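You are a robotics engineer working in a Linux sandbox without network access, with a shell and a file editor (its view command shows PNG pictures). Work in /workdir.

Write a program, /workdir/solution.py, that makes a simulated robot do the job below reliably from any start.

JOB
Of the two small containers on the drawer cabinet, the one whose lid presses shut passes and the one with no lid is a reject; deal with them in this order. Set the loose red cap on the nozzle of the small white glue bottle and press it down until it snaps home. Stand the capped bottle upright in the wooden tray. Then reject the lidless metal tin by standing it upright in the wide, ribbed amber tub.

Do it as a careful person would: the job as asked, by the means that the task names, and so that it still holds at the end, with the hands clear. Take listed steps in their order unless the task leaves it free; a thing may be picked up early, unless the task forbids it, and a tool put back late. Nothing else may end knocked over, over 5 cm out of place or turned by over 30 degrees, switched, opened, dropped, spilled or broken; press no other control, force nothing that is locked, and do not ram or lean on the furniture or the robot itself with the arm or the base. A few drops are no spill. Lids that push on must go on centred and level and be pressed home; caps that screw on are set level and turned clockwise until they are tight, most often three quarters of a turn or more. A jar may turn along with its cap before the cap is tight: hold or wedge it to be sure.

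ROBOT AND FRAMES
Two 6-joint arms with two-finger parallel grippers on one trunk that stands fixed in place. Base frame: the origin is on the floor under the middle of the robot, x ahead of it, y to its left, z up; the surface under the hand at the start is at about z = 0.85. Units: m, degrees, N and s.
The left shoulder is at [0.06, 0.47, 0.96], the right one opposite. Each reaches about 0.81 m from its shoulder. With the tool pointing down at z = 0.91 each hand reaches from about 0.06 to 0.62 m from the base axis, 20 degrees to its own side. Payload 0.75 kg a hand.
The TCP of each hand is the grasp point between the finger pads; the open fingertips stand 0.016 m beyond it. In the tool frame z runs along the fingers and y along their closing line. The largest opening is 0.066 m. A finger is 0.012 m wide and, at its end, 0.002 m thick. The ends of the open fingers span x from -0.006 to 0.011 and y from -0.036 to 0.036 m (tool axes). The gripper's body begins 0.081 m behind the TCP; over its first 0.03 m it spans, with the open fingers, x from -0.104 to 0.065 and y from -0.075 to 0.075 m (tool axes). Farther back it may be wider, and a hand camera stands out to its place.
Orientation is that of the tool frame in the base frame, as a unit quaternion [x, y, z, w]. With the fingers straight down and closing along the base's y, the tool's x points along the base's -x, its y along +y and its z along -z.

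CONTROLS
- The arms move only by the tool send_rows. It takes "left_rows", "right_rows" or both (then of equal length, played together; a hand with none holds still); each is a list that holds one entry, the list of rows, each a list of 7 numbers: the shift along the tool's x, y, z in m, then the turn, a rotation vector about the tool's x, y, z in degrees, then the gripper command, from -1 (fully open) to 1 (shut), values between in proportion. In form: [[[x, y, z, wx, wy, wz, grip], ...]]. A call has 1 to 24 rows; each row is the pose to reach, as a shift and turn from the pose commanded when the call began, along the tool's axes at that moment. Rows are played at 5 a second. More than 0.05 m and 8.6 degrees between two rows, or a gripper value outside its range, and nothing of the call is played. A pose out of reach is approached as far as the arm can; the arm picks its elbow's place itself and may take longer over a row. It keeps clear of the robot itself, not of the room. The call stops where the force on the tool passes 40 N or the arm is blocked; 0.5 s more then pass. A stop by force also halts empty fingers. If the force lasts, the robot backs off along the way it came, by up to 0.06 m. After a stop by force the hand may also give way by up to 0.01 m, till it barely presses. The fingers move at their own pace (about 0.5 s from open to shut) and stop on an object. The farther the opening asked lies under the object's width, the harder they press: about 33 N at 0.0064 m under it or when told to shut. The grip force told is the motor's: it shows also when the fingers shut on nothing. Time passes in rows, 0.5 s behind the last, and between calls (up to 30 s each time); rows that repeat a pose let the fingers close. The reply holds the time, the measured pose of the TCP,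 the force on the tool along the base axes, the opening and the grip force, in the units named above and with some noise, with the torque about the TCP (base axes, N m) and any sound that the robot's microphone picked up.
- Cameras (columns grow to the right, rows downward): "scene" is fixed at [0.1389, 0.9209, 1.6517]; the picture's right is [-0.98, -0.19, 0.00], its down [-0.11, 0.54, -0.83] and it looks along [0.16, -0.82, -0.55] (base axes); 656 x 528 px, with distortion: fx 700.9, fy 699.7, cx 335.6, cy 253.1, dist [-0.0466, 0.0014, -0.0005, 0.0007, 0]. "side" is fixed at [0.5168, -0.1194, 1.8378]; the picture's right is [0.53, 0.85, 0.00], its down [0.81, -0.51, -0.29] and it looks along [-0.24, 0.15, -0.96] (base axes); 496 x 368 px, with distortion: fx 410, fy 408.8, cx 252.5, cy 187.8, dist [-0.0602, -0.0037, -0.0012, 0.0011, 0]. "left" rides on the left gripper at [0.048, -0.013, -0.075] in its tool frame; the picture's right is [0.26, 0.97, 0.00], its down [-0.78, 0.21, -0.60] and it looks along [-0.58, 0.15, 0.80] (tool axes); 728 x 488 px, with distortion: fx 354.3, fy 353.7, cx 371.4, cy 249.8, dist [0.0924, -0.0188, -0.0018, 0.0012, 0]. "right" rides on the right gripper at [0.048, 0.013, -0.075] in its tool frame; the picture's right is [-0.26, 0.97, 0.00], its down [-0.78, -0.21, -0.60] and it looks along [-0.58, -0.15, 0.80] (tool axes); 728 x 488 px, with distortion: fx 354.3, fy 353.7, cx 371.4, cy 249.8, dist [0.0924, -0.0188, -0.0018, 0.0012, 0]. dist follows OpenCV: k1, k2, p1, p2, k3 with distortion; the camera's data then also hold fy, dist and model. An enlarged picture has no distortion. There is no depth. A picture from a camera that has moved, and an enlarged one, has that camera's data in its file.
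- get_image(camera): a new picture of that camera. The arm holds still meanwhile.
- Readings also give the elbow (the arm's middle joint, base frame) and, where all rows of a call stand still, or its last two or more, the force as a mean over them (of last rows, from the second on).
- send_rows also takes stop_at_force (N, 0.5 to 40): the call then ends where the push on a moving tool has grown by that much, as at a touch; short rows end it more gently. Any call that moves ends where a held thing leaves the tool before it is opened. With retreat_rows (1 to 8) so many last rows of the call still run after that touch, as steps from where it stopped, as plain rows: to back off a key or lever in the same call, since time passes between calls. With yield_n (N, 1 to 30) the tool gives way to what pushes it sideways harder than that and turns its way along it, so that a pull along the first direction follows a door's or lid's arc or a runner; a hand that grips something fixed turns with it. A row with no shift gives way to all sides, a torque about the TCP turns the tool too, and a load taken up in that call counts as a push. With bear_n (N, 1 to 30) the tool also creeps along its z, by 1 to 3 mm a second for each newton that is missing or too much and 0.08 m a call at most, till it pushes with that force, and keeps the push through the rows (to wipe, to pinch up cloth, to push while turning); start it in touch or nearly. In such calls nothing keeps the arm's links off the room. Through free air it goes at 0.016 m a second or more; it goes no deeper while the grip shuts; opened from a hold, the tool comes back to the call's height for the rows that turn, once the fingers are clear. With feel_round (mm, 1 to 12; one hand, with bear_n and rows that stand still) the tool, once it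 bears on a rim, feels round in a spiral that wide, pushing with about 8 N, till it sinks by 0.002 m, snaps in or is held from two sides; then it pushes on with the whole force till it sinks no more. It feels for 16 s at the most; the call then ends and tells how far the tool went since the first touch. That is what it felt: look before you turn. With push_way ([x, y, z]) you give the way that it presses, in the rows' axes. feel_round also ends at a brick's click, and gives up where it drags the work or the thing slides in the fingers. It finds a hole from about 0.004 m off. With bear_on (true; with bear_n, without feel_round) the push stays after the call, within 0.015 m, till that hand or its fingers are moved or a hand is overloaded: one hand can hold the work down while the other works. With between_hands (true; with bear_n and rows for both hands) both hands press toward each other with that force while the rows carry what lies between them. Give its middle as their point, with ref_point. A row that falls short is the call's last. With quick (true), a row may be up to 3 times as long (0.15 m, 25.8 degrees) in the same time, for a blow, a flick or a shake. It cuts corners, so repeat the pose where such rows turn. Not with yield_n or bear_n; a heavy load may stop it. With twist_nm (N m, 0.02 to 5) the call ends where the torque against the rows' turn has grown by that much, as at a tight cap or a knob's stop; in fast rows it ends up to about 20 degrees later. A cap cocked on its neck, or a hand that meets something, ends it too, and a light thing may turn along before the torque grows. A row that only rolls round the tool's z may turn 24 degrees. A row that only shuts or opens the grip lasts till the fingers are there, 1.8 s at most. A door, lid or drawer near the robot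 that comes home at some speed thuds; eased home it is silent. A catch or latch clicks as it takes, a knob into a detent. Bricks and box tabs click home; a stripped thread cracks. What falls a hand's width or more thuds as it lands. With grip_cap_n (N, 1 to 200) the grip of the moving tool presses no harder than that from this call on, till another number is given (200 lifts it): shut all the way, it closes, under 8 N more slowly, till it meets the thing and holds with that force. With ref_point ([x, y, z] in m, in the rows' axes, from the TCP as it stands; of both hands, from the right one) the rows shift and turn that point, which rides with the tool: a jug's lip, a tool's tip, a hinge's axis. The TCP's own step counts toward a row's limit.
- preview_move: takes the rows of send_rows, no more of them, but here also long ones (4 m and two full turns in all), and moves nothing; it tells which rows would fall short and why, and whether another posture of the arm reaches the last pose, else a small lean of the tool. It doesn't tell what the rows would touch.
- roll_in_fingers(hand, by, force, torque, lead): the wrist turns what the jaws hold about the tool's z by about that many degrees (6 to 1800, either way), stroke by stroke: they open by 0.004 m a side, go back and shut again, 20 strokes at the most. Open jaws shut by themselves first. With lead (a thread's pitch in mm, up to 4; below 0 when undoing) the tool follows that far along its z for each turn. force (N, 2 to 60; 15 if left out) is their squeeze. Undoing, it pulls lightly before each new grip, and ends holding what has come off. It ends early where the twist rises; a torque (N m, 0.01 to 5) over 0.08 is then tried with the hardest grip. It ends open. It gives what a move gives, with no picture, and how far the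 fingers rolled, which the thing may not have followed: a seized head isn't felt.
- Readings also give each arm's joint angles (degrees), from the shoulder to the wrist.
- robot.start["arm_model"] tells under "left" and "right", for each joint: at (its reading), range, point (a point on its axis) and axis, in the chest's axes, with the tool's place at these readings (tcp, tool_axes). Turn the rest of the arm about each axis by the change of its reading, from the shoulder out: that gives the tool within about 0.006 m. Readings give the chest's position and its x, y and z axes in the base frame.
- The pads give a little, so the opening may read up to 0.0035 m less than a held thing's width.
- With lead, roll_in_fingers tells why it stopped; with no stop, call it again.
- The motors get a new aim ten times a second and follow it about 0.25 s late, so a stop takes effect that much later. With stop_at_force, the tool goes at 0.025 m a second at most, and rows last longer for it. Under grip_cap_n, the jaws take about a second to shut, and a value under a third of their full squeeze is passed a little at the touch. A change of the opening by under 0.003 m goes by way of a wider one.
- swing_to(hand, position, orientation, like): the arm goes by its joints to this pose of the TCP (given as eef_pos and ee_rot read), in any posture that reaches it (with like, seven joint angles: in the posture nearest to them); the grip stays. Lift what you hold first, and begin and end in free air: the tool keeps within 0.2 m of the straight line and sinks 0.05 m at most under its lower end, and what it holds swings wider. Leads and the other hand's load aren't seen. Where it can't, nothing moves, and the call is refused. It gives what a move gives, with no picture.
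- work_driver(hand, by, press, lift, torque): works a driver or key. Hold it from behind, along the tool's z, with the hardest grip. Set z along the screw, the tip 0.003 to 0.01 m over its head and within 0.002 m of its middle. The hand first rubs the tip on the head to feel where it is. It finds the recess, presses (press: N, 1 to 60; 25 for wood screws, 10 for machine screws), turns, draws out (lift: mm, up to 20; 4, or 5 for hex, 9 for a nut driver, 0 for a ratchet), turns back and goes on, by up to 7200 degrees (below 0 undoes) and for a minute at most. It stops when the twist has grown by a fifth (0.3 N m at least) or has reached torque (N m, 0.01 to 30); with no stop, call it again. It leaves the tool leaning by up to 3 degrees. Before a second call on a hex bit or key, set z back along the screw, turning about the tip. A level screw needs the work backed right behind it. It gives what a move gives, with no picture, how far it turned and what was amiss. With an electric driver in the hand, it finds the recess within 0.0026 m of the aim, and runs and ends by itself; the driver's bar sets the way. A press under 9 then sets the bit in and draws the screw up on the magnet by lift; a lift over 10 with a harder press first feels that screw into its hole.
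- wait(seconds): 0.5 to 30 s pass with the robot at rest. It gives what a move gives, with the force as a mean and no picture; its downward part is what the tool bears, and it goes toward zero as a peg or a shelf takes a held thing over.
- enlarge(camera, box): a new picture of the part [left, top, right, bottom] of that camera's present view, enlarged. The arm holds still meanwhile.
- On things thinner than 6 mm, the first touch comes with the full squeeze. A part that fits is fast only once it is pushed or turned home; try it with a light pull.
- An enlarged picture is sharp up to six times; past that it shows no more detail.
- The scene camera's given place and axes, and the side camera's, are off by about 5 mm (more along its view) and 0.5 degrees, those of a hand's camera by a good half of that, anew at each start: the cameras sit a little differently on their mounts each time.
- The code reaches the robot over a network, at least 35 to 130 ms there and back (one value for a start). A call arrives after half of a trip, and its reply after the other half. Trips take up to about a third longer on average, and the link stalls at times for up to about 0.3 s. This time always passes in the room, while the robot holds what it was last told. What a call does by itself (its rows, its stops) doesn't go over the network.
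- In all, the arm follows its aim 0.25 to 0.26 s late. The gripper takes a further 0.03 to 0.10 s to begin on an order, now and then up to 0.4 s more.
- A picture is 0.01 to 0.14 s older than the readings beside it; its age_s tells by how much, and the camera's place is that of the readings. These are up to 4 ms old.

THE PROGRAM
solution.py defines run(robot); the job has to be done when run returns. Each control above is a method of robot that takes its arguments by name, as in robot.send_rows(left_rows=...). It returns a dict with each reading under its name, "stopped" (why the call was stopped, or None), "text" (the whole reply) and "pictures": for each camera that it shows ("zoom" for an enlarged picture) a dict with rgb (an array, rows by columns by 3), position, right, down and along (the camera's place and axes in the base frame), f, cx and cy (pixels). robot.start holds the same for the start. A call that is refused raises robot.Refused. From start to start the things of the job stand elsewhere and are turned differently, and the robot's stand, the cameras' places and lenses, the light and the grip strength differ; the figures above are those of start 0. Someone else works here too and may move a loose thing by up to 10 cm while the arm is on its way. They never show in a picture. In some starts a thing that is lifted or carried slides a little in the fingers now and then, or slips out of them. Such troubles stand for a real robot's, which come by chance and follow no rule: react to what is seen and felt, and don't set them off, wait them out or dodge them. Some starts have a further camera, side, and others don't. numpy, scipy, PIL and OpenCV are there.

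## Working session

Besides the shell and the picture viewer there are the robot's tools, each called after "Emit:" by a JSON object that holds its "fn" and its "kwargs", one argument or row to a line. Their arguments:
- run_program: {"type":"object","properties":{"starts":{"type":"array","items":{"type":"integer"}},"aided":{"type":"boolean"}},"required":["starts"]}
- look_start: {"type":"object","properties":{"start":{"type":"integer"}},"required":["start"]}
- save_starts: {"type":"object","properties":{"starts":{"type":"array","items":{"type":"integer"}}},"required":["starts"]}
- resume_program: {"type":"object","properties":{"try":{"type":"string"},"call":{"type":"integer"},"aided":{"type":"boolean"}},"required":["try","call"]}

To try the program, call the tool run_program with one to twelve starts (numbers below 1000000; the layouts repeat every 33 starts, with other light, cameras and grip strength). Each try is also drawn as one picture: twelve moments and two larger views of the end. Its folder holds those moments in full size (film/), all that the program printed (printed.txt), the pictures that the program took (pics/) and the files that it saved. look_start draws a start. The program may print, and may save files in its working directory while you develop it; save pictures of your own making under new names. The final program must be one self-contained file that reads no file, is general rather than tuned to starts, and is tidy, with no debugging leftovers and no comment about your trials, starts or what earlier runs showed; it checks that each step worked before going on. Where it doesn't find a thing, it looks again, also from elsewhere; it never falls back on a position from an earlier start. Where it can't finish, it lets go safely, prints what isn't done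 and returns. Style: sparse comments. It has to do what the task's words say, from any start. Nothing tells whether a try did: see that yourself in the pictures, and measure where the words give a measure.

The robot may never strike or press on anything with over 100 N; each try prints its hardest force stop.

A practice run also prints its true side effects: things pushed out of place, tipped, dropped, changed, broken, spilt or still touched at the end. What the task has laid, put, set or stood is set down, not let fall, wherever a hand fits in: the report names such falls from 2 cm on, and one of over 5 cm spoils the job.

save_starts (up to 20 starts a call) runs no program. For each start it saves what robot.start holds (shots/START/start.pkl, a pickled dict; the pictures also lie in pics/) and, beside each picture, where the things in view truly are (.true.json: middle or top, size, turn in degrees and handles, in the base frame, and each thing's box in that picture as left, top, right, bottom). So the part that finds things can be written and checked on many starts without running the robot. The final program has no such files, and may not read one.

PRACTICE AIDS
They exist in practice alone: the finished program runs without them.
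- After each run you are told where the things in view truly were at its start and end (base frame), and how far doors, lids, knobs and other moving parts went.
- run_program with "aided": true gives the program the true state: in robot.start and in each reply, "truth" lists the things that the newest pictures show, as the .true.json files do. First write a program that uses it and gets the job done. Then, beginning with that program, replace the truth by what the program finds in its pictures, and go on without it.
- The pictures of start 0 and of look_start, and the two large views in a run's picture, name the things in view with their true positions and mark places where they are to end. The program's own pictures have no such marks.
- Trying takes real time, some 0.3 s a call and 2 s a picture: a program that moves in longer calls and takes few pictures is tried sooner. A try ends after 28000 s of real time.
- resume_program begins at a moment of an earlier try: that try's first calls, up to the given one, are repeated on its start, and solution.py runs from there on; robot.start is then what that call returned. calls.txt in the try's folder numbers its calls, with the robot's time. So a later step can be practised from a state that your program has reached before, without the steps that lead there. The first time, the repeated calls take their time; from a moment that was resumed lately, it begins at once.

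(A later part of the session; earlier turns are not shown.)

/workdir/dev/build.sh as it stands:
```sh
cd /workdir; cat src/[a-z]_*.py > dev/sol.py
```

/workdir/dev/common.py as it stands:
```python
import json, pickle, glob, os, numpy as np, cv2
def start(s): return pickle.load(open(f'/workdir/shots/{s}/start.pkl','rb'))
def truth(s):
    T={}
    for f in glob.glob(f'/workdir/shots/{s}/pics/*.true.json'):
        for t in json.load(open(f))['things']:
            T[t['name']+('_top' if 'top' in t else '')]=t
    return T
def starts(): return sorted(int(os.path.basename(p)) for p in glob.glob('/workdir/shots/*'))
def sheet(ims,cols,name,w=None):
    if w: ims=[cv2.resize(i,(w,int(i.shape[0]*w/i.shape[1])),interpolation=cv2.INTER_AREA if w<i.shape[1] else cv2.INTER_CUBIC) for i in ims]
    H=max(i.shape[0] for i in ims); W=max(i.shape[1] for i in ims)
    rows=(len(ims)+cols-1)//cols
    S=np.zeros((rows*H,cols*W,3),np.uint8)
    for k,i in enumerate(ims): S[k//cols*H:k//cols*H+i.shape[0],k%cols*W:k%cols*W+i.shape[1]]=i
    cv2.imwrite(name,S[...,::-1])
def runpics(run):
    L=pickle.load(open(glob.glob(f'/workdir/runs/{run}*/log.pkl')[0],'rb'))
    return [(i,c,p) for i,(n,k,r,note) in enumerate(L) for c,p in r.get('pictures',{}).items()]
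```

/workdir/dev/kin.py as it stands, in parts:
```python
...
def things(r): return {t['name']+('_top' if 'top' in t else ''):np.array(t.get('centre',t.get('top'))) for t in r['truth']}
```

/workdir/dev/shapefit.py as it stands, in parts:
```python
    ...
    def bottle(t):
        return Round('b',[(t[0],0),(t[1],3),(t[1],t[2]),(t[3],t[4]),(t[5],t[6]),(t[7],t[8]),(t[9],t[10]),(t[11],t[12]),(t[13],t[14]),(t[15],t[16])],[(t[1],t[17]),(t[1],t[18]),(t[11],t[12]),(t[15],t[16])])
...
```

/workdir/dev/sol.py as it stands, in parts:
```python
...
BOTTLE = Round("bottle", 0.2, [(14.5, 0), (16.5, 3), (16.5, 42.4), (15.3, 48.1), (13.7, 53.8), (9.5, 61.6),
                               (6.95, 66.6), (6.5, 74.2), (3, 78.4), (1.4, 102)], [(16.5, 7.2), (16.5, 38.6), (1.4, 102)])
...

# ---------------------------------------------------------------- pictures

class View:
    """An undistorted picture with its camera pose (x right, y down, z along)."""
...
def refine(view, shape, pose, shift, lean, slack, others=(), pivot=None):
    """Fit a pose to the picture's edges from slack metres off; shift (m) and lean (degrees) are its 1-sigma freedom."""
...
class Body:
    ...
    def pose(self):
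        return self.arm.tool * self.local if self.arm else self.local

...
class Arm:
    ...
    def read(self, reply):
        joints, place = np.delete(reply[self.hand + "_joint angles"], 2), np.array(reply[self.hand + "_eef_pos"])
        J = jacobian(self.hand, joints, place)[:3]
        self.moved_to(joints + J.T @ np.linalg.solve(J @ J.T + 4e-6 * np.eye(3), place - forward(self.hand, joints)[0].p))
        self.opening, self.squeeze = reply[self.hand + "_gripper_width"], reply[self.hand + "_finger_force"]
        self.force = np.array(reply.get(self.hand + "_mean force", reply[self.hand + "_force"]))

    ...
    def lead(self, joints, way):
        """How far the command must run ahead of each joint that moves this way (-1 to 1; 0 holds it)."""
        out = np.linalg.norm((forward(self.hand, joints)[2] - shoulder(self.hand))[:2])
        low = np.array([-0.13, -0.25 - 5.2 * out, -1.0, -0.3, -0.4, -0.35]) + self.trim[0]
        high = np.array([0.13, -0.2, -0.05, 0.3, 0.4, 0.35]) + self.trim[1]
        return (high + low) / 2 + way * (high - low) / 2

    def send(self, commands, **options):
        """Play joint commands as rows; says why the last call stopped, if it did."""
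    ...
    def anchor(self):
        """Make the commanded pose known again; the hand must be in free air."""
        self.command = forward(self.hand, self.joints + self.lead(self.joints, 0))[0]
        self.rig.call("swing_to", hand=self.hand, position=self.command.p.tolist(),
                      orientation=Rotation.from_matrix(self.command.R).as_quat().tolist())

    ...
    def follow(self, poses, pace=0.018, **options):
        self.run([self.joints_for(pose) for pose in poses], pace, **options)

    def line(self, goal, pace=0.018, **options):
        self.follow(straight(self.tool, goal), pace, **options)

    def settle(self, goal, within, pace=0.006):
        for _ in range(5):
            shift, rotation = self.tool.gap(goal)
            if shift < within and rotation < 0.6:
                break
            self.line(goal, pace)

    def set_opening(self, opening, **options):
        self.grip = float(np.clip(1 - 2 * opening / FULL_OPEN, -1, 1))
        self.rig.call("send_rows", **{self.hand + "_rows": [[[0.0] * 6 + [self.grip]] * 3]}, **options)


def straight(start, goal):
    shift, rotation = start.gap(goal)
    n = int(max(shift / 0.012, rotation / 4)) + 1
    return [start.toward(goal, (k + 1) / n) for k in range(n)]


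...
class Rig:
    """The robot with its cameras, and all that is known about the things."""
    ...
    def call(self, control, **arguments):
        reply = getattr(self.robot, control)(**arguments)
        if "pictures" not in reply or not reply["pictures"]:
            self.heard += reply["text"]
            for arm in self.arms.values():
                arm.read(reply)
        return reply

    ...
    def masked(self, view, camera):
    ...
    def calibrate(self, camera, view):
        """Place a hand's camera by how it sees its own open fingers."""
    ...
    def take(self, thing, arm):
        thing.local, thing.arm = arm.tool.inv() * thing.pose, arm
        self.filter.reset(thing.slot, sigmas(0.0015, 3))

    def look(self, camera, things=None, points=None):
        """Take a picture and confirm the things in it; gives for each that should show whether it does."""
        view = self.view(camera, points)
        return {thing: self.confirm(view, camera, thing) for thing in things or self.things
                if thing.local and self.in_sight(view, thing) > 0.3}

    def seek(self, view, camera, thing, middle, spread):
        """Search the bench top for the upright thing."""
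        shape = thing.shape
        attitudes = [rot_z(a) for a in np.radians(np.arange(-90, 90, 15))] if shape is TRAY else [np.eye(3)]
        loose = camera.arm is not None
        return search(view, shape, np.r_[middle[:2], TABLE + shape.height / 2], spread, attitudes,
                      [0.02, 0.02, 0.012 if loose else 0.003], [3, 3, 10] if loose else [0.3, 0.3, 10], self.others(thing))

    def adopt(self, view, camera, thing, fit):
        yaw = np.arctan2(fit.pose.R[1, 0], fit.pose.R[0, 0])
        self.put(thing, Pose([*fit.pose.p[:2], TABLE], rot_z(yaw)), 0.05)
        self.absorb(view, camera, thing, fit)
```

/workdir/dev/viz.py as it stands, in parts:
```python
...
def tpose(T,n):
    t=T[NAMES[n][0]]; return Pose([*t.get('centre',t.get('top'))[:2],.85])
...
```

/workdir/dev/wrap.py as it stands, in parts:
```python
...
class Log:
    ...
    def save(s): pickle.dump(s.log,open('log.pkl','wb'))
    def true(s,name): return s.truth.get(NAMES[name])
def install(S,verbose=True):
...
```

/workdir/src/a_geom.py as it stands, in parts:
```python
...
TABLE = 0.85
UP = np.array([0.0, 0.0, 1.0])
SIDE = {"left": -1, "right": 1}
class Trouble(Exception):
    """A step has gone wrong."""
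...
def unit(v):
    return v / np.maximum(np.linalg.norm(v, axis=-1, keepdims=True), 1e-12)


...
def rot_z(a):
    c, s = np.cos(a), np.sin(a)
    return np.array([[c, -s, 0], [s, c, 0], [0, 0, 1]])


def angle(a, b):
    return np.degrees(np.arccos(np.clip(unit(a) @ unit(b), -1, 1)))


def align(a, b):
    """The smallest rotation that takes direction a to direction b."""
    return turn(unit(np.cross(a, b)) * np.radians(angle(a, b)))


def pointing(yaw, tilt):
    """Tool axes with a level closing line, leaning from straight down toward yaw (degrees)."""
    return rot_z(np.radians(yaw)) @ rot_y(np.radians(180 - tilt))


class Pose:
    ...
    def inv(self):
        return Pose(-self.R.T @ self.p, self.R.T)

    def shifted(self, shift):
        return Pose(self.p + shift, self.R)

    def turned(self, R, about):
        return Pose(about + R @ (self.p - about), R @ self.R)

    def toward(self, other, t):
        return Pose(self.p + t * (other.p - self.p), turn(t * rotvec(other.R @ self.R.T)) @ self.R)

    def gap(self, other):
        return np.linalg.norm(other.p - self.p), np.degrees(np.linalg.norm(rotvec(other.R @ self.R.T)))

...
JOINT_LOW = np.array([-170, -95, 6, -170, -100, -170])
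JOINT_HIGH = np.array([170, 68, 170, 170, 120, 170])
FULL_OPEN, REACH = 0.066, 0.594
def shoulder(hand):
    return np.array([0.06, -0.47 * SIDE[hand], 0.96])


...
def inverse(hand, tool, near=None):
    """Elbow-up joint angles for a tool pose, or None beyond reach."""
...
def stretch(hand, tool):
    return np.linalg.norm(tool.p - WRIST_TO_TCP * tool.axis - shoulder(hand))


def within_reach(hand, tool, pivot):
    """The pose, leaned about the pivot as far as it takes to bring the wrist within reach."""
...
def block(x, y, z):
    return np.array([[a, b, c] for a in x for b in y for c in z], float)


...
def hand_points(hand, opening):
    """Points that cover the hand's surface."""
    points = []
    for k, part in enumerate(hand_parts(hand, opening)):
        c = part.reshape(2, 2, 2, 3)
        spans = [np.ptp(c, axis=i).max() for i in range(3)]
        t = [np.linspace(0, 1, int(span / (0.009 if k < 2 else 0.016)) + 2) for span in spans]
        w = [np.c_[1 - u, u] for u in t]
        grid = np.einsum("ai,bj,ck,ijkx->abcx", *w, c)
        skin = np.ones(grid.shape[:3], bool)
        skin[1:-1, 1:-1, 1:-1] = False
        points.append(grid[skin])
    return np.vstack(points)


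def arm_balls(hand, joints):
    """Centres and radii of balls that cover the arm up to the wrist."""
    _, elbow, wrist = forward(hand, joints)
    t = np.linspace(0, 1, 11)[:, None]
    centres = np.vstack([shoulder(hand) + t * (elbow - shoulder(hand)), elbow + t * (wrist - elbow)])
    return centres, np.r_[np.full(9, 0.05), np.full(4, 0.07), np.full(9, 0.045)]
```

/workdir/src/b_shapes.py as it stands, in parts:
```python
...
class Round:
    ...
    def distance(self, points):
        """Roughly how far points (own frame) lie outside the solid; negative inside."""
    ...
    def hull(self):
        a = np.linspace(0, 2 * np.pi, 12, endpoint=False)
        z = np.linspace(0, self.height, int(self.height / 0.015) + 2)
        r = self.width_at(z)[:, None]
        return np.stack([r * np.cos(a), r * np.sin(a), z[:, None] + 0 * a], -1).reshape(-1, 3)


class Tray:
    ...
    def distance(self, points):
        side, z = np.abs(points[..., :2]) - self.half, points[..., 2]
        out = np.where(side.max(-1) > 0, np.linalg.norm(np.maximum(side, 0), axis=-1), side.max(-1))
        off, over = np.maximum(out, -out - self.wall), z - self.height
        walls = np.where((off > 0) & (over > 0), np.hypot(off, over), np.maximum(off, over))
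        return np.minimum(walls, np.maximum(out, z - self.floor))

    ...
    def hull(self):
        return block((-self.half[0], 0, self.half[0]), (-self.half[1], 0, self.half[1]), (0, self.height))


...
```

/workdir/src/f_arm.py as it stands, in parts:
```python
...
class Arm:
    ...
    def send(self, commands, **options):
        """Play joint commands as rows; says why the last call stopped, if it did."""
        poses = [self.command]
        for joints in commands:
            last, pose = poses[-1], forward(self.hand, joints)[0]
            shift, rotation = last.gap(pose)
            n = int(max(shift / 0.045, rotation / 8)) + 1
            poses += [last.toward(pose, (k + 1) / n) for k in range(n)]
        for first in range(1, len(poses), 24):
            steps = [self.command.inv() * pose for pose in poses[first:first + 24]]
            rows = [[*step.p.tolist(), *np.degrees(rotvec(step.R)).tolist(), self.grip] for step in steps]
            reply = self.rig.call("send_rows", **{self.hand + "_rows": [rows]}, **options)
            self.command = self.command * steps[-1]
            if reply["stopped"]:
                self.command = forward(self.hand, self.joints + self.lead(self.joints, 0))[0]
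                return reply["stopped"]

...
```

```bash
cd /workdir; python - <<'E'
s=open('src/a_geom.py').read()
s=s.replace('''    """Points that cover the hand's surface."""''','''    """Points that cover the fingers, and points that cover the rest of the hand."""''')
s=s.replace("    return np.vstack(points)\n\n\ndef arm_balls","    return np.vstack(points[:2]), np.vstack(points[2:])\n\n\ndef arm_balls")
open('src/a_geom.py','w').write(s)
s=open('src/b_shapes.py').read()
s=s.replace('''        a = np.linspace(0, 2 * np.pi, 12, endpoint=False)
        z = np.linspace(0, self.height, int(self.height / 0.015) + 2)''','''        a = np.linspace(0, 2 * np.pi, 16, endpoint=False)
        z = np.linspace(0, self.height, int(self.height / 0.015) + 2)''')
open('src/b_shapes.py','w').write(s)
E
cat > src/h_plan.py <<'E'


# ---------------------------------------------------------------- planning

def bearing(hand, point):
    way = point - shoulder(hand)
    return np.degrees(np.arctan2(way[1], way[0]))


def stances(hand, held, place, swings=range(-60, 61, 10)):
    """Tool poses that have a thing, held thus, upright at the place; swings are headings off the arm's own."""
    tool = Pose(place) * held.inv()
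    ahead = tool.axis if angle(tool.axis, -UP) > 12 else -tool.R[:, 0]
    straight_on = np.radians(bearing(hand, place)) - np.arctan2(ahead[1], ahead[0])
    return [tool.turned(rot_z(straight_on + np.radians(swing)), place) for swing in swings]


def awkwardness(hand, tool):
    """How poorly the arm takes this pose, in metres of clearance that avoiding it is worth."""
    joints = inverse(hand, tool)
    if joints is None:
        return 1.0
    spare = np.minimum(joints - JOINT_LOW, JOINT_HIGH - joints).min()
    return (2 * max(stretch(hand, tool) - REACH + 0.012, 0) + 0.002 * max(16 - joints[4], 0)
            + 0.004 * max(10 - spare, 0) + 0.00004 * abs(joints[3]))


def watching(hand, point, tilt, distance, swing=0):
    """The tool pose from which the hand's camera sees the point between the fingers."""
    R = pointing(bearing(hand, point) + swing, tilt)
    eye = np.array([0.048, 0.013 * SIDE[hand], -0.075])
    return Pose(point - R @ (eye + distance * unit(np.array([-0.5, -0.13 * SIDE[hand], 0.86]))), R)


class Planner:
    ROOM = 0.022

    def __init__(self, rig):
        self.rig = rig

    def load(self, arm):
        return [(t.shape, t.local) for t in self.rig.things if t.arm is arm]

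    def clearance(self, arm, tool, opening, meant=(), load=()):
        """Least distance from the hand, its arm and its load to anything; fingers and load may touch what is meant."""
        joints = inverse(arm.hand, tool)
        if joints is None:
            return -1.0
        fingers, body = map(tool, hand_points(arm.hand, round(opening, 3)))
        near = np.vstack([fingers] + [(tool * local)(shape.hull()) for shape, local in load])
        centres, radii = arm_balls(arm.hand, joints)
        gaps = [body[:, 2].min() - TABLE, (centres[:, 2] - radii)[5:].min() - TABLE]
        gaps.append(near[:, 2].min() - TABLE + (0.018 if meant else 0))
        for thing in self.rig.things:
            if thing.local and not thing.arm:
                inside = thing.pose.inv()
                gaps.append(thing.shape.distance(inside(body)).min())
                gaps.append((thing.shape.distance(inside(centres)) - radii).min())
                if thing not in meant:
                    gaps.append(thing.shape.distance(inside(near)).min())
        for other in self.rig.arms.values():
            if other is not arm:
                balls, sizes = arm_balls(other.hand, other.joints)
                balls, sizes = np.vstack([balls, other.tool([[0, 0, -0.02], [-0.02, 0, -0.11]])]), np.r_[sizes, 0.05, 0.1]
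                gaps.append((np.linalg.norm(body[::4, None] - balls, axis=2) - sizes).min() - 0.02)
        return min(gaps)

    def worth(self, arm, poses, opening, meant=(), load=()):
        cost = max(awkwardness(arm.hand, tool) for tool in poses)
        if cost > 0.1:
            return -cost
        room = min(self.clearance(arm, tool, opening, meant, load) for tool in poses)
        return min(room, self.ROOM) + 0.05 * min(room, 0.05) - cost

    def route(self, arm, goal, meant=()):
        """Legs of a clear way to the goal: straight if it can be, else over the things."""
        start, load = arm.tool, self.load(arm)
        foot = load[0][1].p if load else np.zeros(3)
        room = lambda tool: self.clearance(arm, tool, arm.opening, meant, load)
        ends = [(end.p, room(end)) for end in (start, goal)]
        best = (-np.inf, None)
        for height in (0, 0.96, 0.99, 1.02, 1.05, 1.075, 1.1, 1.13):
            raised = [end.shifted(max(height - end.p[2], 0) * UP) for end in (start, goal)]
            stops = [start, *raised, goal]
            legs = [[within_reach(arm.hand, tool, tool(foot)) for tool in straight(a, b)]
                    for a, b in zip(stops, stops[1:]) if a.gap(b)[0] > 1e-6 or a.gap(b)[1] > 1e-3]
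            spare = min((room(tool) - min(self.ROOM, *(gap - 0.002 + 0.15 * np.linalg.norm(tool.p - p) for p, gap in ends))
                         for leg in legs for tool in leg), default=0)
            if spare >= 0:
                return legs
            best = max(best, (spare, legs), key=lambda option: option[0])
        if best[0] < -0.014:
            raise Trouble("there is no clear way")
        return best[1]

    def travel(self, arm, goal, meant=()):
        for leg in self.route(arm, goal, meant):
            arm.follow(leg, 0.014 if self.load(arm) else 0.02, learn=False)
E
cat > dev/exp1.py <<'E'
import sys; sys.path.insert(0,'/workdir/dev')
import sol as S, wrap
from sol import *
def survey(rig):
    st=rig.robot.start
    for h,arm in rig.arms.items():
        cam=rig.cameras[h]; print('calib',h,rig.calibrate(cam,View(st['pictures'][h])),(cam.local.p-cam.told.p)*1e3)
    cam=rig.cameras['scene']; view=rig.masked(View(st['pictures']['scene']),cam)
    for t in rig.things:
        fit=rig.seek(view,cam,t,np.array([.5,-.05]),(.28,.42)); rig.adopt(view,cam,t,fit); print(t.shape.name,round(fit.merit,2),t.pose.p*1e3)
def report(rig,tag):
    print(tag,' '.join(f"{t.shape.name}{(t.middle-rig.robot.true(t.shape.name)['centre'])*1e3}" for t in rig.things if rig.robot.true(t.shape.name)),{h:a.offsets for h,a in rig.arms.items()})
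def cap_grip(tilt):
    R=pointing(0,tilt); return Pose(.016*UP-R@[.0025,0,.009],R).inv()
def plan_cap(rig,pl):
    best=None
    for arm in (rig.arms['right'],):
        for tilt in range(10,51,5):
            held=cap_grip(tilt)
            a=max(((pl.worth(arm,[t,t.shifted(.05*unit(UP-t.axis))],.03,[rig.cap]),t) for t in stances(arm.hand,held,rig.cap.pose.p)),key=lambda o:o[0])
            b=max(((pl.worth(arm,[t,t.shifted(.04*UP)],.012,[rig.bottle]),t) for t in stances(arm.hand,held,rig.bottle.pose([0,0,.08]))),key=lambda o:o[0])
            w=min(a[0],b[0])-.00015*abs(tilt-15)
            if best is None or w>best[0]: best=(w,arm,tilt,a[1],b[1])
    print('plan',best[0],best[1].hand,best[2]); return best
def close(t,m=.006):
    return t.pose(t.shape.hull()*1.0).tolist()+ (t.middle+block(*[(-t.shape.radius-m,t.shape.radius+m)]*3)).tolist()
def to_cap(rig,pl):
    L,R=rig.arms['left'],rig.arms['right']; cam=rig.cameras['right']
    for a in (L,R): a.anchor()
    pl.travel(L,Pose([.2,.34,1.1],pointing(-45,10)))
    w,arm,tilt,pick,put=plan_cap(rig,pl)
    grip=rig.cap.pose.inv()*pick
    pl.travel(arm,watching('right',rig.cap.middle,10,.3)); rig.look(cam); report(rig,'look')
    goal=lambda: Pose(rig.cap.pose.p+pick.p-p0,pick.R)
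    p0=pick(grip.inv().p)
    arm.set_opening(.03)
    back=unit(UP-pick.axis)
    for d in (.06,.025,0):
        g=goal().shifted(d*back)
        if d>.05: pl.travel(arm,g,[rig.cap])
        else: arm.line(g,.008)
        print('arrived',d,(arm.tool.p-g.p)*1e3,arm.tool.gap(g)[1])
        for k in range(3):
            arm.settle(goal().shifted(d*back),.0005); print('  settled',(arm.tool.p-goal().shifted(d*back).p)*1e3,arm.trim.ravel())
            if k==0: rig.look(cam)
            rig.look(cam,[rig.cap],np.array(close(rig.cap,.012)))
            if arm.tool.gap(goal().shifted(d*back))[0]<.001: break
        report(rig,f'd{d}')
    arm.set_opening(0); print('grip',arm.opening,arm.squeeze)
    rig.take(rig.cap,arm); print('held',rig.cap.local.p*1e3,rig.cap.local.axis)
    rig.look(cam,[rig.cap],np.array(close(rig.cap,.008)))
    arm.line(arm.tool.shifted(.03*UP),.006)
    rig.look(cam,[rig.cap],np.array(close(rig.cap,.008))); print('held',rig.cap.local.p*1e3,rig.cap.local.axis,arm.opening); report(rig,'lifted')
    return arm,put
def run(robot):
    robot=wrap.Log(robot); wrap.install(S)
    try:
        rig=Rig(robot); pl=Planner(rig); survey(rig); report(rig,'survey')
        arm,put=to_cap(rig,pl); cam=rig.cameras['right']; L=rig.arms['left']
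        def over(h):
            b=rig.bottle.pose; t=Pose(put.p,put.R); c=t*rig.cap.local
            t=t.turned(align(c.axis,UP),c.p); return t.shifted(b([0,0,.102+h])-c.p)
        pl.travel(arm,over(.03)); rig.look(cam)
        pl.travel(L,watching('left',rig.bottle.pose([0,0,.08]),30,.32)); rig.look(rig.cameras['left'])
        both=lambda: np.array(close(rig.cap)+close(rig.bottle))
        for h in (.02,.008,.003):
            for k in range(2):
                arm.settle(over(h),.0004); print('  settled',(arm.tool.p-over(h).p)*1e3)
                for c in ('right','left','scene'):
                    rig.look(rig.cameras[c],[rig.bottle,rig.cap],both()); print('rel',c,rig.bottle.pose.inv()(rig.cap.pose.p)*1e3,np.degrees(rig.cap.pose.axis))
            report(rig,f'h{h}')
    finally: robot.save()
E
cat > solution.py <<'E'
import sys; sys.path.insert(0,'/workdir/dev')
from exp1 import run
E
sh dev/build.sh; cd dev; cat > t_off.py <<'E'
from viz import *; import exp1,wrap,time
class R: pass
for s in (15,0,14):
    r=R(); r.start=start(s); r.Refused=Exception; t=time.time()
    rig=Rig(wrap.Log(r)); pl=Planner(rig); exp1.survey(rig); print(time.time()-t)
    print([ (n,((t.pose.p-tpose(truth(s),n).p)*1e3).round(1)) for t in rig.things for n in [t.shape.name]])
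    rig.arms['left'].joints=inverse('left',Pose([.2,.34,1.1],pointing(-45,10))); print(rig.arms['left'].joints)
    w,arm,tilt,a,b=exp1.plan_cap(rig,pl); print(time.time()-t); print([len(l) for l in pl.route(arm,a,[rig.cap])],time.time()-t)
E
python t_off.py
```

```text
calib left True [0.18 1.35 3.53]
calib right True [-0.54 -2.16 -0.98]
tub 0.55 [542.71  76.1  850.  ]
tray 0.57 [ 409.3  -234.04  850.  ]
tin 0.8 [299.95 163.73 850.  ]
bottle 0.82 [361.58 -84.21 850.  ]
cap 0.88 [290.49   7.86 850.  ]
7.021933555603027
[('tub', array([-4.7, 15.3, -0. ])), ('tray', array([-7.8,  7.4, -0. ])), ('tin', array([-4.9,  8.7,  0. ])), ('bottle', array([-8.5,  4.7, -0. ])), ('cap', array([-6.5,  7.9, -0. ]))]
[ 42.41 -37.81 115.66   0.45  92.16  -2.53]
plan 0.02325353969123193 right 15
8.6818368434906
[23] 8.800229787826538
calib left True [0.04 2.07 1.89]
calib right True [-1.33 -1.11  0.36]
tub 0.89 [555.55  96.39 850.  ]
tray 0.79 [ 426.42 -199.78  850.  ]
tin 0.86 [322.19 148.72 850.  ]
bottle 0.89 [298.24  -2.52 850.  ]
cap 0.69 [308.    42.66 850.  ]
6.6089301109313965
[('tub', array([ -6.7, -10. ,  -0. ])), ('tray', array([ -8.5, -10.2,   0. ])), ('tin', array([-7.6, -6.9, -0. ])), ('bottle', array([ -7.8, -10.5,   0. ])), ('cap', array([-7. , -7.3, -0. ]))]
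[ 42.41 -37.81 115.66   0.45  92.16  -2.53]
plan 0.0030516202339733794 right 10
8.35949993133545
[24] 8.475549936294556
calib left True [-5.59  2.53  7.01]
calib right True [-0.7  -2.99  2.3 ]
tub 0.83 [550.86 199.78 850.  ]
tray 0.68 [ 522.87 -132.08  850.  ]
tin 1.0 [367.95 213.44 850.  ]
bottle 0.85 [568.43  46.57 850.  ]
cap 0.78 [401.93 107.21 850.  ]
6.297221899032593
[('tub', array([-8.9,  8.4,  0. ])), ('tray', array([-6.9,  4.6, -0. ])), ('tin', array([-8.5,  5.2,  0. ])), ('bottle', array([-8.6,  6.7,  0. ])), ('cap', array([-8.1,  4.2, -0. ]))]
[ 42.41 -37.81 115.66   0.45  92.16  -2.53]
plan 0.004611362051231747 right 50
6.793967008590698
[28] 6.922757625579834
```

Emit:
{"fn": "run_program", "kwargs": {
  "starts": [15],
  "aided": true
}}

```text
start 15: the program crashed; ended at 99 s after 58 calls; force stops 0; side effects: spare thin glue/cap is still touched; picture: runs/007_start15/film.png
truly, at the start (base frame, m): labelled thin-glue bottle middle [0.37, -0.089, 0.902], turned 34.0 degrees; wooden tray top [0.417, -0.24, 0.858], turned 88.0 degrees; swab tin middle [0.305, 0.155, 0.9], turned -109.0 degrees; wax tub top [0.547, 0.061, 0.862], turned -65.0 degrees; nozzle cap middle [0.297, 0.0, 0.862], turned 90.0 degrees; wooden tray middle [0.417, -0.24, 0.875], turned 90.0 degrees; amber glue tub middle [0.547, 0.061, 0.907], turned -65.0 degrees; lid middle [0.48, 0.42, 1.033], turned -100.0 degrees; top abrasives cabinet drawer middle [0.471, -0.08, 0.719], slid to 0.0 (shut 0.0, open 0.385); wood-glue bottle middle [0.48, 0.42, 0.944], turned -100.0 degrees
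truly, at the end (base frame, m): labelled thin-glue bottle middle [0.37, -0.089, 0.902], turned 34.0 degrees; wooden tray top [0.417, -0.24, 0.858], turned 88.0 degrees; swab tin middle [0.305, 0.155, 0.9], turned -109.0 degrees; wax tub top [0.547, 0.061, 0.862], turned -65.0 degrees; nozzle cap middle [0.384, -0.106, 0.986], turned 78.0 degrees; wooden tray middle [0.417, -0.24, 0.875], turned 90.0 degrees; amber glue tub middle [0.547, 0.061, 0.907], turned -65.0 degrees; top abrasives cabinet drawer middle [0.471, -0.08, 0.719], slid to 0.0 (shut 0.0, open 0.385); teaspoon middle [0.617, -0.33, 0.857], turned 90.0 degrees; lid middle [0.48, 0.42, 1.033], turned -100.0 degrees; second abrasives cabinet drawer middle [0.471, -0.08, 0.573], slid to 0.0 (shut 0.0, open 0.385); wood-glue bottle middle [0.48, 0.42, 0.944], turned -100.0 degrees
truly, parts that move: top abrasives cabinet drawer slides from 0 (shut) to 385 (open) mm: 0 at the start, 0 to 0 on the way, 0 at the end; second abrasives cabinet drawer slides from 0 (shut) to 385 (open) mm: 0 at the start, 0 to 0 on the way, 0 at the end
0.64 miss [ 0.72 -0.41  3.31] [-0.14  0.06 -0.  ] z1.0
   [45] right f354 cap s1.00 c1.00 v0.35 miss [ 0.36  0.16 -0.44] [ 0.52 -0.16  0.  ] z0.4
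   [47] left f354 tray s0.58 c0.55 v0.89 miss [  0.37 -11.98  12.48] [-1.63  0.4   0.31] z0.5
   [47] left f354 bottle s0.91 c1.00 v1.00 miss [-3.94 11.16  7.37] [-0.6   0.34 -0.  ] z1.7
  settled [0.53 0.17 1.73]
   [53] right f532 bottle s0.82 c1.00 v0.63 miss [-0.58 -0.35  1.31] [-0.29  0.33 -0.  ] z0.8
   [53] right f532 cap s1.00 c1.00 v0.36 miss [-0.01 -0.09  0.05] [0.07 0.   0.  ] z0.2
rel right [  1.25   1.15 123.49] [-0.23 -0.2  57.29]
   [54] left f1061 bottle s0.88 c1.00 v1.00 miss [ 0.5  -0.17 -0.89] [-0.65 -0.32  0.  ] z1.2
rel left [  1.26   1.14 123.49] [-0.22 -0.21 57.29]
   [55] scene f4288 bottle s0.77 c1.00 v1.00 miss [ 4.57 10.79 15.84] [ 0.06  0.14 -0.  ] z2.6
rel scene [  1.15   0.86 123.71] [-0.28 -0.37 57.29]
Traceback (most recent call last):
  File "/workdir/dev/exp1.py", line 68, in run
    arm.settle(over(h),.0004); print('  settled',(arm.tool.p-over(h).p)*1e3)
    ~~~~~~~~~~^^^^^^^^^^^^^^^
  File "/workdir/dev/sol.py", line 751, in settle
    self.line(goal, pace)
    ~~~~~~~~~^^^^^^^^^^^^
  File "/workdir/dev/sol.py", line 744, in line
    self.follow(straight(self.tool, goal), pace, **options)
    ~~~~~~~~~~~^^^^^^^^^^^^^^^^^^^^^^^^^^^^^^^^^^^^^^^^^^^^
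  File "/workdir/dev/sol.py", line 741, in follow
    self.run([self.joints_for(pose) for pose in poses], pace, **options)
    ~~~~~~~~^^^^^^^^^^^^^^^^^^^^^^^^^^^^^^^^^^^^^^^^^^^^^^^^^^^^^^^^^^^^
  File "/workdir/dev/sol.py", line 732, in run
    stopped = self.send(commands + commands[-1:] * 2 + [rows[-1] + self.lead(rows[-1], 0)])
  File "/workdir/dev/sol.py", line 707, in send
    reply = self.rig.call("send_rows", **{self.hand + "_rows": [rows]}, **options)
  File "/workdir/dev/sol.py", line 784, in call
    reply = getattr(self.robot, control)(**arguments)
  File "/workdir/dev/wrap.py", line 12, in f
    out=getattr(s.r,n)(**k); s.log.append((n,k,out,{})); s.keep(out)
Refused: 284.9392948063414 is not a number from -1.5 to 1.5
```

```bash
cd /workdir; cat runs/007_start15/printed.txt | head -120; ls runs/007_start15/tr; python - <<'E'
s=open('src/f_arm.py').read()
s=s.replace('''            steps = [self.command.inv() * pose for pose in poses[first:first + 24]]
''','''            chunk = poses[first:first + 24]
            steps = [self.command.inv() * pose for pose in chunk]
''').replace("self.command = self.command * steps[-1]","self.command = chunk[-1]")
s=s.replace("poses += [last.toward(pose, (k + 1) / n) for k in range(n)]","poses += [last.toward(pose, k / n) for k in range(1, n)] + [pose]")
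open('src/f_arm.py','w').write(s)
E
```

```text
calib left True [0.18 1.35 3.53]
calib right True [-0.54 -2.16 -0.98]
tub 0.55 [542.71  76.1  850.  ]
tray 0.57 [ 409.3  -234.04  850.  ]
tin 0.8 [299.95 163.73 850.  ]
bottle 0.82 [361.58 -84.21 850.  ]
cap 0.88 [290.49   7.86 850.  ]
survey tub[-4.71 15.35  0.25] tray[-7.82  7.38 -0.  ] tin[-4.92  8.7   0.15] bottle[-8.45  4.75 -1.  ] cap[-6.51  7.86 -0.  ] {'left': array([0., 0., 0., 0., 0., 0.]), 'right': array([0., 0., 0., 0., 0., 0.])}
plan 0.02325353969123193 right 15
   [5] right f354 tub s0.79 c0.82 v0.47 miss [ -5.65 -14.65   1.73] [ 2.98  1.78 -0.  ] z1.0
   [5] right f354 tray s0.71 c0.53 v0.44 miss [ 17.62   9.51 -23.29] [ 5.64 -1.34  1.73] z2.3
   [5] right f354 tin s0.95 c0.85 v1.00 miss [-12.07  -6.55   3.96] [-1.61  1.65 -0.  ] z2.6
   [5] right f354 bottle s0.29 c0.93 v0.67 miss [ -9.75  -3.93 -16.72] [-1.57 -1.35  0.  ] z6.0
   [5] right f354 cap s0.95 c1.00 v1.00 miss [ 18.82  20.21 -31.64] [ 1.02 -0.12  0.  ] z2.9
look tub[1.5  9.54 0.25] tray[-1.53  5.6  -0.01] tin[-0.93  4.57  0.16] bottle[-3.01  0.32 -1.  ] cap[-0.92  3.29 -0.01] {'left': array([0., 0., 0., 0., 0., 0.]), 'right': array([ 0.7 ,  0.36,  0.08, -3.01,  0.59, -0.35])}
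arrived 0.06 [1.06 1.32 0.04] 0.3581311543835658
  settled [1.08 1.06 1.15] [ 0.08  0.25  0.36  0.36  0.04  0.28 -0.04 -0.14 -0.07 -0.26 -0.09 -0.28]
   [13] right f354 cap s0.88 c1.00 v1.00 miss [ 3.19  1.04 -7.49] [0.64 0.07 0.  ] z1.3
   [14] right f1043 cap s0.95 c1.00 v1.00 miss [-0.76 -1.04  2.55] [ 0.8  -0.42 -0.  ] z1.3
  settled [-0.42 -1.91 -1.  ] [ 0.04  0.23  0.33  0.36 -0.12  0.29 -0.04 -0.14 -0.14 -0.34 -0.32 -0.1 ]
   [20] right f1059 cap s0.97 c1.00 v1.00 miss [-0.01 -0.23  0.9 ] [ 0.35 -0.1  -0.  ] z0.8
  settled [0.52 1.32 0.98] [ 0.04  0.19  0.33  0.35  0.13  0.08  0.01 -0.12 -0.08 -0.21 -0.36 -0.2 ]
   [26] right f1030 cap s0.97 c1.00 v1.00 miss [-0.45 -0.57  0.68] [ 0.28 -0.2  -0.  ] z0.8
d0.06 tub[0.68 5.65 0.25] tray[-2.13  0.99 -0.  ] tin[-1.99  0.55  0.12] bottle[-3.89 -3.69 -1.  ] cap[-1.8  -0.47  0.02] {'left': array([0., 0., 0., 0., 0., 0.]), 'right': array([ 0.87,  0.08, -0.16, -3.12,  1.78, -0.23])}
arrived 0.025 [-0.72  1.17  0.86] 0.3050193290774199
  settled [-0.12  0.2   0.01] [ 0.11  0.19  0.29  0.32  0.26  0.23 -0.04 -0.13  0.01 -0.21 -0.28 -0.17]
   [30] right f354 cap s0.96 c1.00 v1.00 miss [ 1.26  2.02 -1.93] [-0.1   0.31  0.  ] z1.3
   [31] right f880 cap s0.99 c1.00 v1.00 miss [-0.37 -0.47  1.03] [ 0.13 -0.03  0.  ] z0.7
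d0.025 tub[0.84 5.77 0.25] tray[-1.97  1.09 -0.  ] tin[-1.86  0.68  0.13] bottle[-3.74 -3.59 -1.  ] cap[-1.66 -0.37  0.02] {'left': array([0., 0., 0., 0., 0., 0.]), 'right': array([ 0.86,  0.07, -0.08, -3.13,  1.83, -0.25])}
arrived 0 [-1.21 -0.93  0.85] 0.27448739580827647
  settled [-0.22  0.21 -0.05] [ 0.09  0.17  0.3   0.34  0.05  0.33 -0.04 -0.07 -0.06 -0.34 -0.09 -0.28]
   [37] right f354 cap s0.97 c1.00 v1.00 miss [ 0.65  1.21 -1.03] [-0.33  0.36  0.  ] z1.1
   [38] right f766 cap s0.96 c1.00 v1.00 miss [-0.45 -0.5   0.84] [-0.02 -0.01 -0.  ] z0.8
d0 tub[1.06 5.99 0.25] tray[-1.72  1.3  -0.  ] tin[-1.68  0.88  0.13] bottle[-3.51 -3.41 -1.  ] cap[-1.44 -0.23  0.01] {'left': array([0., 0., 0., 0., 0., 0.]), 'right': array([ 0.82,  0.06, -0.02, -3.08,  1.77, -0.37])}
grip 0.0105 33.1
held [ 6.52  0.15 24.35] [-0.26 -0.   -0.97]
   [40] right f997 cap s0.97 c1.00 v0.38 miss [-0.24 -1.62  0.52] [-0.19 -0.01  0.  ] z0.8
   [42] right f992 cap s0.98 c1.00 v0.36 miss [-0.39 -0.55  0.74] [ 0.01 -0.16  0.  ] z0.3
held [ 7.39 -0.4  24.26] [-0.26  0.   -0.97] 0.0105
lifted tub[1.06 6.   0.25] tray[-1.72  1.32 -0.  ] tin[-1.68  0.88  0.13] bottle[-3.51 -3.4  -1.  ] cap[-1.36 -0.45 -0.19] {'left': array([0., 0., 0., 0., 0., 0.]), 'right': array([ 0.81,  0.06, -0.02, -3.1 ,  1.79, -0.36])}
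   [45] right f354 bottle s0.89 c1.00 v0.64 miss [ 0.72 -0.41  3.31] [-0.14  0.06 -0.  ] z1.0
   [45] right f354 cap s1.00 c1.00 v0.35 miss [ 0.36  0.16 -0.44] [ 0.52 -0.16  0.  ] z0.4
   [47] left f354 tray s0.58 c0.55 v0.89 miss [  0.37 -11.98  12.48] [-1.63  0.4   0.31] z0.5
   [47] left f354 bottle s0.91 c1.00 v1.00 miss [-3.94 11.16  7.37] [-0.6   0.34 -0.  ] z1.7
  settled [0.53 0.17 1.73]
   [53] right f532 bottle s0.82 c1.00 v0.63 miss [-0.58 -0.35  1.31] [-0.29  0.33 -0.  ] z0.8
   [53] right f532 cap s1.00 c1.00 v0.36 miss [-0.01 -0.09  0.05] [0.07 0.   0.  ] z0.2
rel right [  1.25   1.15 123.49] [-0.23 -0.2  57.29]
   [54] left f1061 bottle s0.88 c1.00 v1.00 miss [ 0.5  -0.17 -0.89] [-0.65 -0.32  0.  ] z1.2
rel left [  1.26   1.14 123.49] [-0.22 -0.21 57.29]
   [55] scene f4288 bottle s0.77 c1.00 v1.00 miss [ 4.57 10.79 15.84] [ 0.06  0.14 -0.  ] z2.6
rel scene [  1.15   0.86 123.71] [-0.28 -0.37 57.29]
Traceback (most recent call last):
  File "/workdir/dev/exp1.py", line 68, in run
    arm.settle(over(h),.0004); print('  settled',(arm.tool.p-over(h).p)*1e3)
    ~~~~~~~~~~^^^^^^^^^^^^^^^
  File "/workdir/dev/sol.py", line 751, in settle
    self.line(goal, pace)
    ~~~~~~~~~^^^^^^^^^^^^
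  File "/workdir/dev/sol.py", line 744, in line
    self.follow(straight(self.tool, goal), pace, **options)
    ~~~~~~~~~~~^^^^^^^^^^^^^^^^^^^^^^^^^^^^^^^^^^^^^^^^^^^^
  File "/workdir/dev/sol.py", line 741, in follow
    self.run([self.joints_for(pose) for pose in poses], pace, **options)
    ~~~~~~~~^^^^^^^^^^^^^^^^^^^^^^^^^^^^^^^^^^^^^^^^^^^^^^^^^^^^^^^^^^^^
  File "/workdir/dev/sol.py", line 732, in run
    stopped = self.send(commands + commands[-1:] * 2 + [rows[-1] + self.lead(rows[-1], 0)])
  File "/workdir/dev/sol.py", line 707, in send
    reply = self.rig.call("send_rows", **{self.hand + "_rows": [rows]}, **options)
  File "/workdir/dev/sol.py", line 784, in call
    reply = getattr(self.robot, control)(**arguments)
  File "/workdir/dev/wrap.py", line 12, in f
    out=getattr(s.r,n)(**k); s.log.append((n,k,out,{})); s.keep(out)
Refused: 284.9392948063414 is not a number from -1.5 to 1.5
005_right.jpg
013_right.jpg
014_right.jpg
020_right.jpg
026_right.jpg
030_right.jpg
031_right.jpg
037_right.jpg
038_right.jpg
040_right.jpg
042_right.jpg
045_right.jpg
047_left.jpg
053_right.jpg
054_left.jpg
055_scene.jpg
```

```bash
cd /workdir; cat > dev/sh.py <<'E'
import sys,glob,cv2; sys.path.insert(0,'/workdir/dev')
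from common import sheet
run=sorted(glob.glob(f'/workdir/runs/{sys.argv[1]}*'))[-1]; out=sys.argv[2]; ids=sys.argv[3:]
w=int(ids.pop()[1:]) if ids[-1][0]=='w' else 660
ims=[]
for i in ids:
    f=glob.glob(f'{run}/tr/{int(i):03d}_*')[0]; im=cv2.imread(f)[...,::-1].copy(); cv2.putText(im,f.split('/')[-1][:-4],(5,22),0,.8,(0,255,255),2); ims.append(im)
sheet(ims,min(len(ims),max(2,1980//w) if len(ims)>4 else 2),f'/workdir/v/{out}.png',w)
E
python dev/sh.py 007 a 5 37 38 42 53 54 55 47 31
```

```text
(no output)
```

View /workdir/v/a.png

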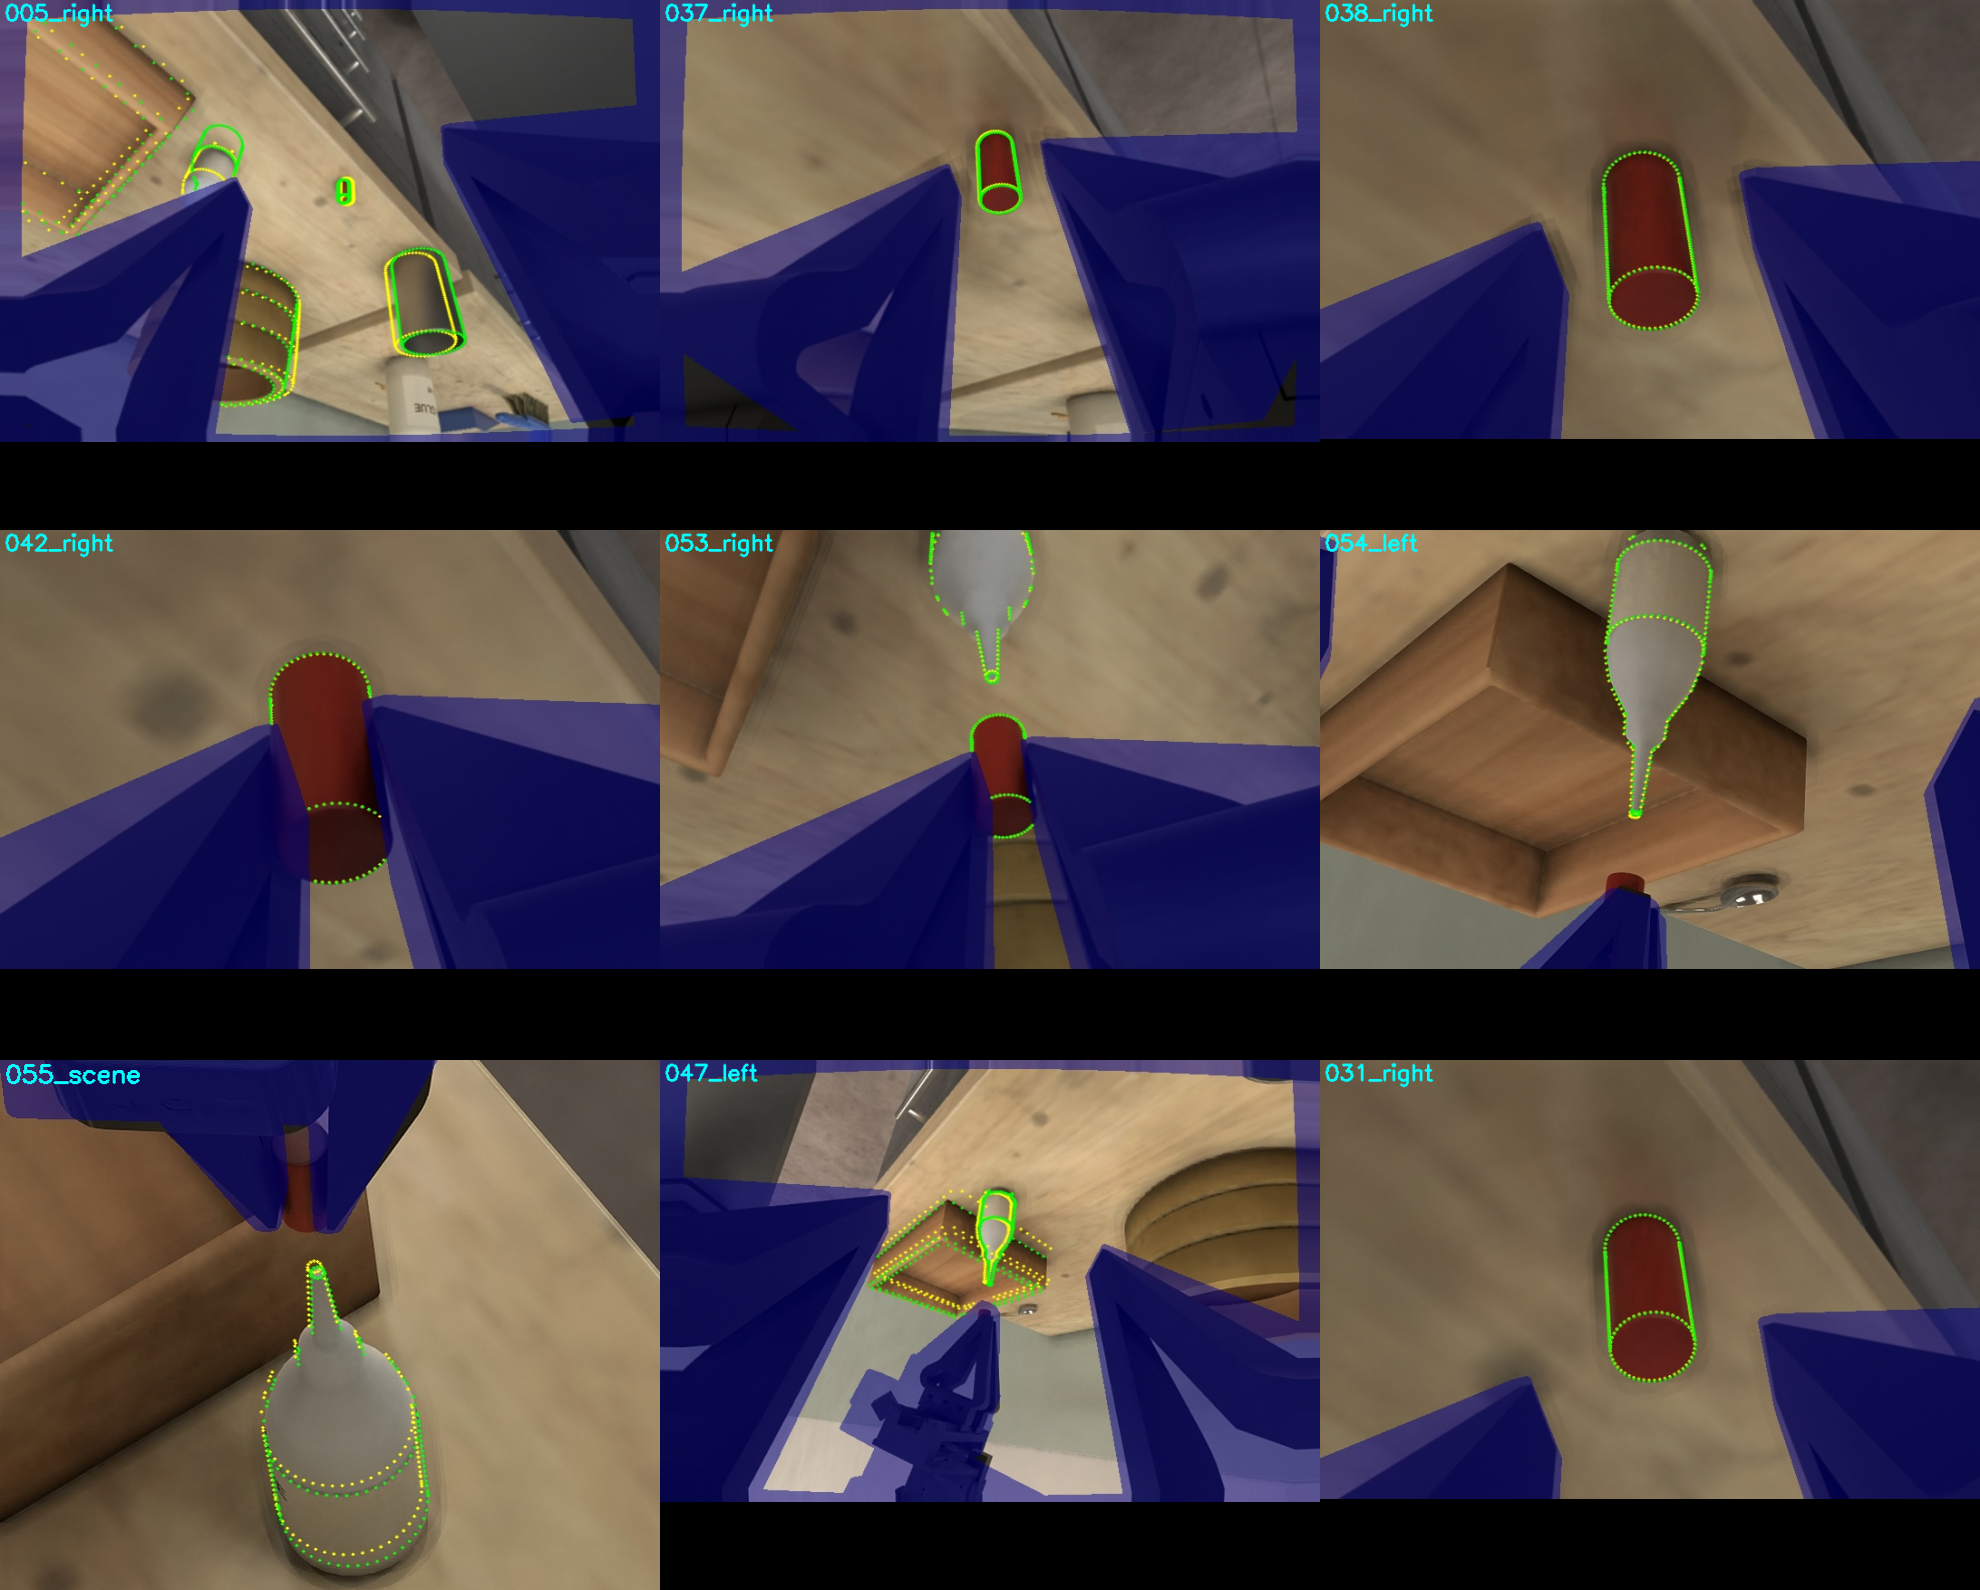

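```bash
cd /workdir; sh dev/build.sh; cat > dev/exp2.py <<'E'
from exp1 import *
def run(robot):
    robot=wrap.Log(robot); wrap.install(S,False); D=[]
    try:
        rig=Rig(robot); pl=Planner(rig); survey(rig)
        L,arm=rig.arms['left'],rig.arms['right']; cam=rig.cameras['right']
        for a in (L,arm): a.anchor()
        pl.travel(L,Pose([.2,.34,1.1],pointing(-45,10)))
        pl.travel(arm,watching('right',rig.bottle.middle,10,.3)); rig.look(cam)
        rng=np.random.default_rng(0)
        for tilt in (15,40):
            g=stances('right',cap_grip(tilt),rig.bottle.pose([0,0,.125]),[0])[0]
            pl.travel(arm,g); rig.look(cam)
            q0=arm.joints.copy()
            for k in range(36):
                tgt=q0+rng.uniform(-1,1,6)*[.4,.5,.7,.8,.8,1]; way=np.sign(tgt-arm.joints); before=arm.joints.copy()
                mode=k%3
                pre=before+arm.lead(before,.7*way); c=tgt+arm.lead(tgt,way); mid=tgt+arm.lead(tgt,0)
                n=(2,2,6)[mode]
                arm.send([pre]+[pre+(c-pre)*(i+1)/n for i in range(n)]+[c]*2+([mid] if mode==0 else []))
                a=arm.joints.copy()
                if mode: arm.send([mid])
                b=arm.joints.copy(); rig.call('wait',seconds=2); w=arm.joints.copy()
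                view=rig.view(cam,np.array(close(rig.bottle))); fit=refine(view,BOTTLE,rig.bottle.pose,.01,4,.003); fit=refine(view,BOTTLE,fit.pose,.01,4,.001)
                D.append(dict(tilt=tilt,mode=mode,before=before,tgt=tgt,c=c,mid=mid,a=a,b=b,w=w,pic=arm.joints.copy(),fit=(fit.pose.p,fit.pose.R,fit.support),off=arm.offsets.copy()))
        import pickle; pickle.dump(D,open('D.pkl','wb'))
    finally: robot.save()
E
sed -i 's/exp1/exp2/' solution.py
```

```text
(no output)
```

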